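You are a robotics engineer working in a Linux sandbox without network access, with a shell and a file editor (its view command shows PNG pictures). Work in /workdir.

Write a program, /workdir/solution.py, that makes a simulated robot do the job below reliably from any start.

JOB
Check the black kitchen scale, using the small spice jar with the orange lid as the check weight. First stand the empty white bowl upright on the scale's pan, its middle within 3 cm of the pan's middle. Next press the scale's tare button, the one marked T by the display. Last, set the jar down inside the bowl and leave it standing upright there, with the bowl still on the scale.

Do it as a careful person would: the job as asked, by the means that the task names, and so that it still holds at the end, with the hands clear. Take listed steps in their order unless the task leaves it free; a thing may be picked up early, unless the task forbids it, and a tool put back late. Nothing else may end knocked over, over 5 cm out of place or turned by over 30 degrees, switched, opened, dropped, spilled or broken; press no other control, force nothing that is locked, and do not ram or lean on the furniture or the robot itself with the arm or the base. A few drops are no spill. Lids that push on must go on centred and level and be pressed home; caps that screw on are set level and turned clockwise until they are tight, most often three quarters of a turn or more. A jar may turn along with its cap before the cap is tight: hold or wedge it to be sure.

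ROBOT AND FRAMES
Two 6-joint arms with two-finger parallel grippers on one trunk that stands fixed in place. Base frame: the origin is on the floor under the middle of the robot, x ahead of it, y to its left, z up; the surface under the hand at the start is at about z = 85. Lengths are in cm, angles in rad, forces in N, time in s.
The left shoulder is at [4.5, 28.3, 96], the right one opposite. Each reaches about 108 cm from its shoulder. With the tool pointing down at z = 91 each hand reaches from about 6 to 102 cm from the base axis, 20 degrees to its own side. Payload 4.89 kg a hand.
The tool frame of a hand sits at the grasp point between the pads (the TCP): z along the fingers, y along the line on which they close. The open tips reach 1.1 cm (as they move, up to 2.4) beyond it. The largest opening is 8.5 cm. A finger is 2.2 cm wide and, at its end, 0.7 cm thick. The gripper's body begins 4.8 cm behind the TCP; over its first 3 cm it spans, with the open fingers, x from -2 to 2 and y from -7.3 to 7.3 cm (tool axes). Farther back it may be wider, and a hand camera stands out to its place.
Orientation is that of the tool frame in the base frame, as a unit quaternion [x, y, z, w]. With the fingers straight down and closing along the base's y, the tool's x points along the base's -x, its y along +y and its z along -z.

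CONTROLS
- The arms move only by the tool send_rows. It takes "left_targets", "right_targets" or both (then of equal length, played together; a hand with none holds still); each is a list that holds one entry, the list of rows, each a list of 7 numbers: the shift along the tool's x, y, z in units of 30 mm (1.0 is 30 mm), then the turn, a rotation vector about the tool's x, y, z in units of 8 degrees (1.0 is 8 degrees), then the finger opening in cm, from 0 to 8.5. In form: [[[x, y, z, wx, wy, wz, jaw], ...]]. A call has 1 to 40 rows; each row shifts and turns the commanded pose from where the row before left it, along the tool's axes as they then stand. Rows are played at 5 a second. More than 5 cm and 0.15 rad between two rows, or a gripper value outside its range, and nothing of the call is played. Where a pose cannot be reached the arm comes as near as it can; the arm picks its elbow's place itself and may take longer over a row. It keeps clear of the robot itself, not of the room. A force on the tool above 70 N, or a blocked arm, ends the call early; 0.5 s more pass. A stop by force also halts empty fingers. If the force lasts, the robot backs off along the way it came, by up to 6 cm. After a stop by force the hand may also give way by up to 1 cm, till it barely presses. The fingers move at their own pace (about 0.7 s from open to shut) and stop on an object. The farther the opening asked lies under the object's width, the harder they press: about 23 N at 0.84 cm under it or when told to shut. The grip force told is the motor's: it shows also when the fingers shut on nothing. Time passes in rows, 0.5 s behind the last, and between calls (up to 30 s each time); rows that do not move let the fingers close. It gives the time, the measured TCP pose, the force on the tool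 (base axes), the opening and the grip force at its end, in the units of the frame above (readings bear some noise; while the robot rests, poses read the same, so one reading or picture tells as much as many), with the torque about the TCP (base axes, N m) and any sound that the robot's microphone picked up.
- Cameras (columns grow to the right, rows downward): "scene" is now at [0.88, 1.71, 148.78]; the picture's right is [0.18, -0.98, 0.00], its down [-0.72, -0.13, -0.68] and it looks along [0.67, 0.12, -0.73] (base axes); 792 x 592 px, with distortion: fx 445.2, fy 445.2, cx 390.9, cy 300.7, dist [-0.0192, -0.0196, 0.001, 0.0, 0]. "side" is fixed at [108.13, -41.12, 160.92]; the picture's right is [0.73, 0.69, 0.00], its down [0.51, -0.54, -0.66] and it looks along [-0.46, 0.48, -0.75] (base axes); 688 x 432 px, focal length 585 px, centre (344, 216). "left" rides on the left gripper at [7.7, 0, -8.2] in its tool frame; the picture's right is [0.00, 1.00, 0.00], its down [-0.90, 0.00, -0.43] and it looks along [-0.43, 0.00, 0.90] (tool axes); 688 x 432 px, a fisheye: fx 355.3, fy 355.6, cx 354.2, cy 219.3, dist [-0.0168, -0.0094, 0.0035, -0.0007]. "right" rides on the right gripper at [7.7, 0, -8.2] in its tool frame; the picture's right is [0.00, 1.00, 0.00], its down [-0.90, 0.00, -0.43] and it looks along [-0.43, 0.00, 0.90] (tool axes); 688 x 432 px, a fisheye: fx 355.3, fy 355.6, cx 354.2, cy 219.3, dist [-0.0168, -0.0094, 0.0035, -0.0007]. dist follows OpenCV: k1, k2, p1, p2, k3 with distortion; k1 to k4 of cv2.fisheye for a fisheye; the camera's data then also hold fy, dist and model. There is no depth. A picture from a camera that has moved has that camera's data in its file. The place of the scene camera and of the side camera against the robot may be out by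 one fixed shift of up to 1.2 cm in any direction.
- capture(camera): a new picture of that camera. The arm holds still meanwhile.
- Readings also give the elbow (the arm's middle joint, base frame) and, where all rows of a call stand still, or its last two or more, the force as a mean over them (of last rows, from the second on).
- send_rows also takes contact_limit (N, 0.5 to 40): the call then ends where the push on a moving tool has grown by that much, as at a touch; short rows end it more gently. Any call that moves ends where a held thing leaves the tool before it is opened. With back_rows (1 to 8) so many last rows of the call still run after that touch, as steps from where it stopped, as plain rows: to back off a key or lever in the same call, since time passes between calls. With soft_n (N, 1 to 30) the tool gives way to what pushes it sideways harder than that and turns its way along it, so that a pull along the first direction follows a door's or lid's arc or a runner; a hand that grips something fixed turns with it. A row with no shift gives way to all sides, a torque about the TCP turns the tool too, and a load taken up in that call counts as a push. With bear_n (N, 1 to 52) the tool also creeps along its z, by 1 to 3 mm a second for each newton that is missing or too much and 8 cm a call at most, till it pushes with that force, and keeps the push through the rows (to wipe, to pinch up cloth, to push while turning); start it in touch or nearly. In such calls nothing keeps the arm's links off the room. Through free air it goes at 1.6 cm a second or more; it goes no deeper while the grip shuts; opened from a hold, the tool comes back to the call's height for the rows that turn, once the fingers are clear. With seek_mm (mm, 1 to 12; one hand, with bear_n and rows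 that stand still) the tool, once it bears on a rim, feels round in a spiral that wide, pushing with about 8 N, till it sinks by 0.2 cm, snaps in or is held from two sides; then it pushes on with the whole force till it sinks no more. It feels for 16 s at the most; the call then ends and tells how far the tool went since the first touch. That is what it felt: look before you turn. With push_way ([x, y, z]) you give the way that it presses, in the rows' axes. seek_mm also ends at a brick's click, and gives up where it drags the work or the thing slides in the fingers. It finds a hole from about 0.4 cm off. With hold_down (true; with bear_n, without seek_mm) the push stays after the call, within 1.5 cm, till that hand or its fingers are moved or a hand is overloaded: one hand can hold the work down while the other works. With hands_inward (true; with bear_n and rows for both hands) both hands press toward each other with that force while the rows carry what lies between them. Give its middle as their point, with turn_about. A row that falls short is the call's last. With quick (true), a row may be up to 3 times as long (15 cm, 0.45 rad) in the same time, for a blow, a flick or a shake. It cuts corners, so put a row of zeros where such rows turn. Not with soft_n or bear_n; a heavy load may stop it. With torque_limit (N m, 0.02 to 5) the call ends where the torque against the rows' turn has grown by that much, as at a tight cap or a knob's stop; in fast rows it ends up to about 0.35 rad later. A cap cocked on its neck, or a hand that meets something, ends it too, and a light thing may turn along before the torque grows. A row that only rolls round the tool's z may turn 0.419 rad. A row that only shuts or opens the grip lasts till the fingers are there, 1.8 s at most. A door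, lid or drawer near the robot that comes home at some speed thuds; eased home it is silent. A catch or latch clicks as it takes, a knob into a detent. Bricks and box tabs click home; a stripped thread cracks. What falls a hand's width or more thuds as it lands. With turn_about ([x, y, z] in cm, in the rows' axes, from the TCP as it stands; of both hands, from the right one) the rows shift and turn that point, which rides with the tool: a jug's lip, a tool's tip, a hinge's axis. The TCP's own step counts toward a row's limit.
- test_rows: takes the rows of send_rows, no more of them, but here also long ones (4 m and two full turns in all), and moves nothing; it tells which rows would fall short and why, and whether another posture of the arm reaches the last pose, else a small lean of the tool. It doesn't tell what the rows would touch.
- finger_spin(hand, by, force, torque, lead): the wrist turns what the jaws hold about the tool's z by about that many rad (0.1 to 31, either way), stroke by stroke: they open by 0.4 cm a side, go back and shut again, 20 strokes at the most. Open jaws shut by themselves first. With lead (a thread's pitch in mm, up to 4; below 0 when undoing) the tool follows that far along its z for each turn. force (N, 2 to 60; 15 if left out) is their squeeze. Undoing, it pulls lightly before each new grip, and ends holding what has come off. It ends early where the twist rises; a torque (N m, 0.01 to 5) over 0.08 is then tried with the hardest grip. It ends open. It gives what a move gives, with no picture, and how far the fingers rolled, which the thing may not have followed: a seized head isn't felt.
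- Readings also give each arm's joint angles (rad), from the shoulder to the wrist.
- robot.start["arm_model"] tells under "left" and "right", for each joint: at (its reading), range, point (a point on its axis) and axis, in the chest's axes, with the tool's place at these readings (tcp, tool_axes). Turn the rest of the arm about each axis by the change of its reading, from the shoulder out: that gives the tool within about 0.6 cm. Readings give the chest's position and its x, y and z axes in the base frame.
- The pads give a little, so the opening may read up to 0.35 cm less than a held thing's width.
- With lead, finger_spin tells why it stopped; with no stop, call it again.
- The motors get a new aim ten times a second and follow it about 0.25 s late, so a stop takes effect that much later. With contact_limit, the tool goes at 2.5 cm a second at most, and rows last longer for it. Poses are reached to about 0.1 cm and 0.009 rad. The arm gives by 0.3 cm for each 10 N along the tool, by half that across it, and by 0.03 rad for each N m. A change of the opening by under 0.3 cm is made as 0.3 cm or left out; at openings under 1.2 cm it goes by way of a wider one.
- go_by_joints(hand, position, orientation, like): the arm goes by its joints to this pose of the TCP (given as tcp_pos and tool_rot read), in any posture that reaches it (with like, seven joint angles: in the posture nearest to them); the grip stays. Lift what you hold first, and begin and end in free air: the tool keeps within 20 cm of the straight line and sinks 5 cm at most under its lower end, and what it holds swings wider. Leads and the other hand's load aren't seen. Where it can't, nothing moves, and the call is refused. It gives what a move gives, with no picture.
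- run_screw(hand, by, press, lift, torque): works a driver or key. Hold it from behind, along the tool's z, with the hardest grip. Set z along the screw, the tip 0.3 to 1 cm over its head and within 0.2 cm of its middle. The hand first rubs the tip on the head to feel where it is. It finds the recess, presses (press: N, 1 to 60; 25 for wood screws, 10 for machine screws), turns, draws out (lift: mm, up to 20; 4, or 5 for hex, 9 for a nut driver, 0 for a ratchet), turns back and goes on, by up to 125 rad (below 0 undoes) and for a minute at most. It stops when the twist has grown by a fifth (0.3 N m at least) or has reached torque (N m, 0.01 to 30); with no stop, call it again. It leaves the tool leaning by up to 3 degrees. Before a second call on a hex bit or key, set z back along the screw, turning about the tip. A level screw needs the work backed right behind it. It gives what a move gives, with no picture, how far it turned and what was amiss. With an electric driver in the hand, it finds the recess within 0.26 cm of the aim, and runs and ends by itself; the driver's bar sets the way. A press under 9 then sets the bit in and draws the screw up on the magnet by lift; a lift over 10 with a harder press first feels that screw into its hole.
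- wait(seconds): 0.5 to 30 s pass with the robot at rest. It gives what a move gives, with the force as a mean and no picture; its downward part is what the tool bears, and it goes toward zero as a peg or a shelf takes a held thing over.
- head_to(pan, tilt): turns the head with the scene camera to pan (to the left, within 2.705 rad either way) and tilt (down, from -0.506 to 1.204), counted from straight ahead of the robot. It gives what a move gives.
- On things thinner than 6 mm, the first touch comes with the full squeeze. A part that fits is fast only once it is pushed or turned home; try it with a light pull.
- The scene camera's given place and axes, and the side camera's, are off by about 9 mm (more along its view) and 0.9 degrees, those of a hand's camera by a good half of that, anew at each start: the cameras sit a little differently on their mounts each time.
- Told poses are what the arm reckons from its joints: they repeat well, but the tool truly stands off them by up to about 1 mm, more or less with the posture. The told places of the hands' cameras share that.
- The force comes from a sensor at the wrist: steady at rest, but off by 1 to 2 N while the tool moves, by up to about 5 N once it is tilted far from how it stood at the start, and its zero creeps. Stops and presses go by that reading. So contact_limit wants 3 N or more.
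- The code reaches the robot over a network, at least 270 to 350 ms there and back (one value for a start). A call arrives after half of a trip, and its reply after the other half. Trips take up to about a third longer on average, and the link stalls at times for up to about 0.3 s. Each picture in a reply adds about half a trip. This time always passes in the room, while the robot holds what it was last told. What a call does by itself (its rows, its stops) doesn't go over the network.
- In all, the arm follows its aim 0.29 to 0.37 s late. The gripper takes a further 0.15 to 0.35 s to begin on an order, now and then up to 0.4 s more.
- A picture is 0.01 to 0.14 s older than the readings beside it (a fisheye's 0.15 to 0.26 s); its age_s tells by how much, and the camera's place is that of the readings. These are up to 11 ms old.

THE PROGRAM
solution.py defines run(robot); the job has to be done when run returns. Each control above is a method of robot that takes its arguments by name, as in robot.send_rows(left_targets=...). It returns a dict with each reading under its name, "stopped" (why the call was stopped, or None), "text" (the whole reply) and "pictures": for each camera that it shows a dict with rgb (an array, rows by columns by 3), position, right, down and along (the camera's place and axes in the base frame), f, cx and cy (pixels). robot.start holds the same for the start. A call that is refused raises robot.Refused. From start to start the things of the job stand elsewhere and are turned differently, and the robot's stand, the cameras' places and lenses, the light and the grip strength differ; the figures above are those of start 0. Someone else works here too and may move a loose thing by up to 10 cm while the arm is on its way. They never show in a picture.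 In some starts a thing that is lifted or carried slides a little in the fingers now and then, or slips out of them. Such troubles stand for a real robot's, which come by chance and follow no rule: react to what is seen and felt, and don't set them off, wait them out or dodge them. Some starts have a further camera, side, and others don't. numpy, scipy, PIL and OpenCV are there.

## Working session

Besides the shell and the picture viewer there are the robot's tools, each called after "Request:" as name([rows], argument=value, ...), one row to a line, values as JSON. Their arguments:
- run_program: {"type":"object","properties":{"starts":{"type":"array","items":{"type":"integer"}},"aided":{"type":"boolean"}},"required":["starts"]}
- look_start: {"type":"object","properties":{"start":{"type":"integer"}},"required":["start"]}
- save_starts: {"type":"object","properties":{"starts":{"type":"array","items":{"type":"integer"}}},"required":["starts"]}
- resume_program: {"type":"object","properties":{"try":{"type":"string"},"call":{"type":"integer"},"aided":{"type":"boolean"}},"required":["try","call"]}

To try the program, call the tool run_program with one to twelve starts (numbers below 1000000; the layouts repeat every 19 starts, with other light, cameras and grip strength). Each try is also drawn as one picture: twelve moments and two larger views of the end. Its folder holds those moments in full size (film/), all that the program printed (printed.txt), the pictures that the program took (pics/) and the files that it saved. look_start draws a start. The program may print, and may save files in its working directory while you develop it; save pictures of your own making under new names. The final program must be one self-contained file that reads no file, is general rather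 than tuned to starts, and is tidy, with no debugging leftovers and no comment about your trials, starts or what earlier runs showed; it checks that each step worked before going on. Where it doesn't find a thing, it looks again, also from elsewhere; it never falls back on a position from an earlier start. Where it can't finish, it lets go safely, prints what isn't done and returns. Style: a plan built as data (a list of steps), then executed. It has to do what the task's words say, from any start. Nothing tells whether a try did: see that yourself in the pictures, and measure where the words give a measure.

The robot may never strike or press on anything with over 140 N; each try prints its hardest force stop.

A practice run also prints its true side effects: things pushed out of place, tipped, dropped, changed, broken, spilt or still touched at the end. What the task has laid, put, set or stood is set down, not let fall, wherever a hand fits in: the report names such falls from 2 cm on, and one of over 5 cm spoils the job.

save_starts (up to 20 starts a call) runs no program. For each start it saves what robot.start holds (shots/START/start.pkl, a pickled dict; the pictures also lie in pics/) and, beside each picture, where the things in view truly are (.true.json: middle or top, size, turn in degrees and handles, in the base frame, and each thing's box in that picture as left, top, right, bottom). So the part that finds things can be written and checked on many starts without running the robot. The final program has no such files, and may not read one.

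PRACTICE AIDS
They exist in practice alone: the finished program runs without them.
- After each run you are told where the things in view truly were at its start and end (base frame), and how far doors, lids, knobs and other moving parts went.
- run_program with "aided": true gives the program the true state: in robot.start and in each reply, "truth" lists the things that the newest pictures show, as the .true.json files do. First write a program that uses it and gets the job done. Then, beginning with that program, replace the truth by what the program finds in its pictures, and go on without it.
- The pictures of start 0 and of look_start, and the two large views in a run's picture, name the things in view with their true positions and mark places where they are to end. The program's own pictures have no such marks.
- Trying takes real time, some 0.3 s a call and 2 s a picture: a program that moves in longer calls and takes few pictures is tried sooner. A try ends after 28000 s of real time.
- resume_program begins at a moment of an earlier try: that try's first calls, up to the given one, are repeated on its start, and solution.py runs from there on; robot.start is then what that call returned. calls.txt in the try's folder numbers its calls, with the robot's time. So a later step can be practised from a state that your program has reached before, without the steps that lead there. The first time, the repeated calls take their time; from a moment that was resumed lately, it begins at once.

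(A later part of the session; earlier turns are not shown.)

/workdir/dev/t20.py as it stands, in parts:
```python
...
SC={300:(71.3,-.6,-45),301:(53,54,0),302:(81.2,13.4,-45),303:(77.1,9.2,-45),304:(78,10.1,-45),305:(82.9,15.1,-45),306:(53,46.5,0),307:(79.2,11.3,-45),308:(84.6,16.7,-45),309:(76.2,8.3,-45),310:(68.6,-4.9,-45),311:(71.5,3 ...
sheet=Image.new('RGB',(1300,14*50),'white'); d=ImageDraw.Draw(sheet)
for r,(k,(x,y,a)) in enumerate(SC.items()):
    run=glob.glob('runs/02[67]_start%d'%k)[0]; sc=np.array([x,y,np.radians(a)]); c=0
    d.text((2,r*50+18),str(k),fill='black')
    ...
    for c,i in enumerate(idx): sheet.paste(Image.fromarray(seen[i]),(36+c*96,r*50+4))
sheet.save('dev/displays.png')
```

```bash
cd /workdir; python3 - <<'E'
import re
s=open('dev/t20.py').read()
s=re.sub(r"SC=\{.*\}\n","SC={314:(68.4,.6,-45),315:(72.1,-1.4,-45),316:(53,60.8,0),317:(75.2,7.4,-45),318:(53,56,0),319:(71.3,-.6,-45),320:(53,54,0),321:(81.2,13.4,-45),322:(77.1,9.2,-45),323:(78,10.1,-45),324:(82.9,15.1,-45),325:(53,46.5,0)}\n",s)
s=s.replace("runs/02[67]_","runs/028_").replace("(1300,14*50)","(1300,12*50+600)")
s=s.replace("sheet.save(","for r,k in enumerate(SC):\n    sheet.paste(Image.open('runs/028_start%d/film.png'%k).crop((960,400,1280,600)),(322*(r%4),600+200*(r//4)))\nsheet.save(")
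open('dev/t21.py','w').write(s)
E
python3 dev/t21.py; md5sum solution.py; cmp solution.py dev/final.py && echo clean build in place
```

```text
f03cb6a7da3791396bc8d0cde147aa8d  solution.py
clean build in place
```

View /workdir/dev/displays.png

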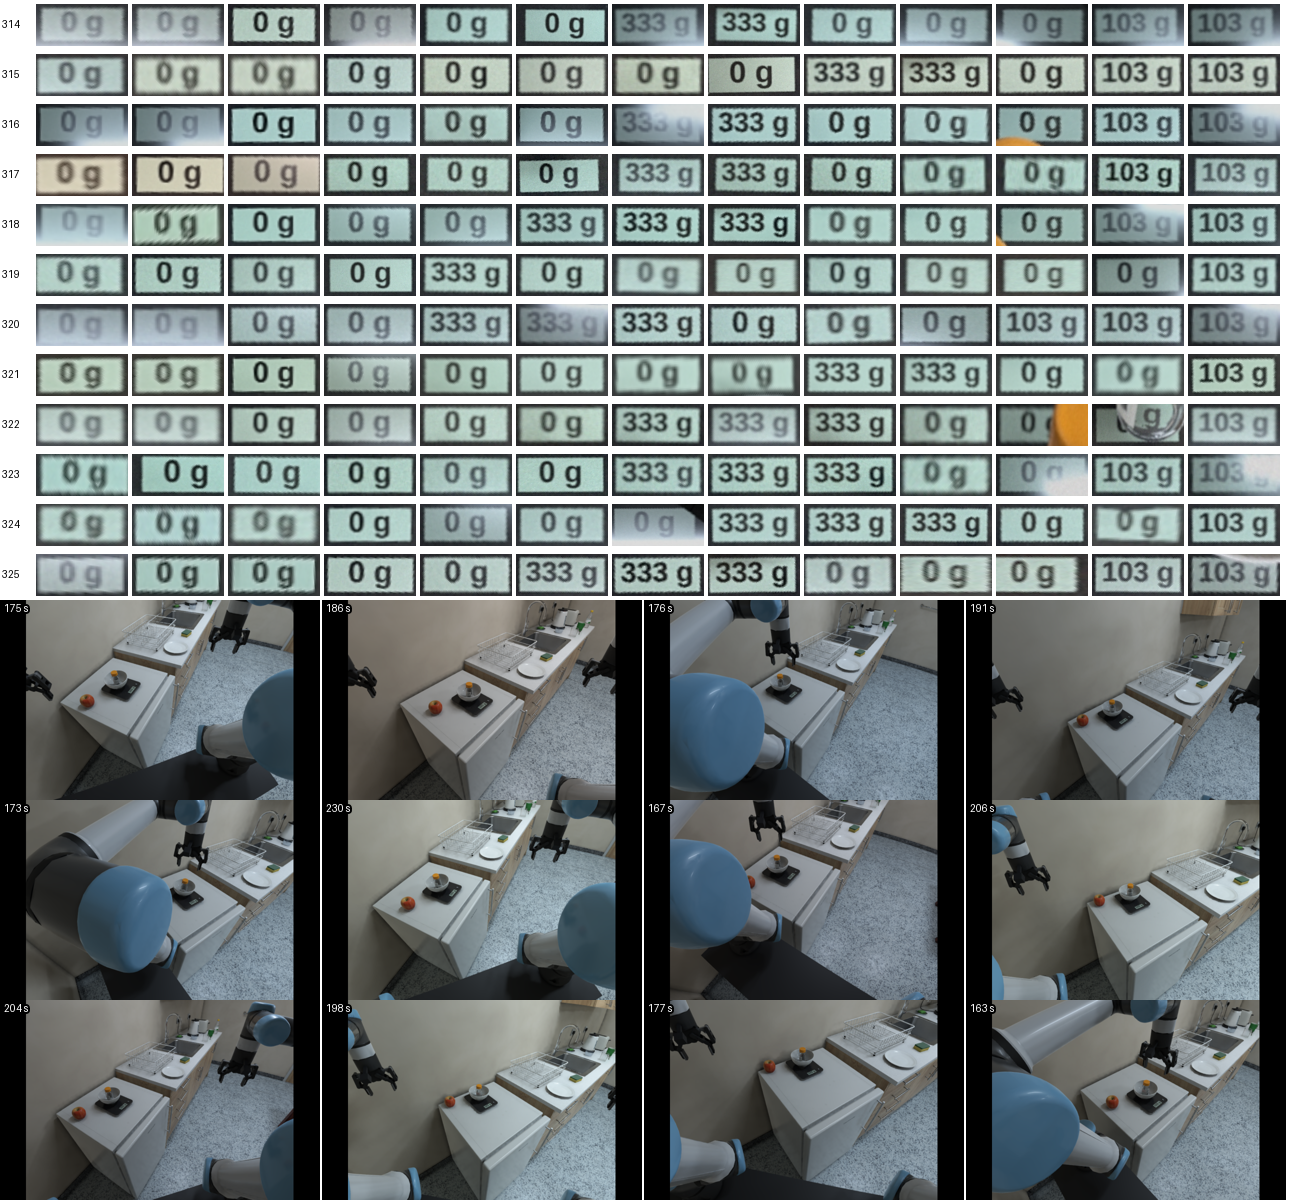

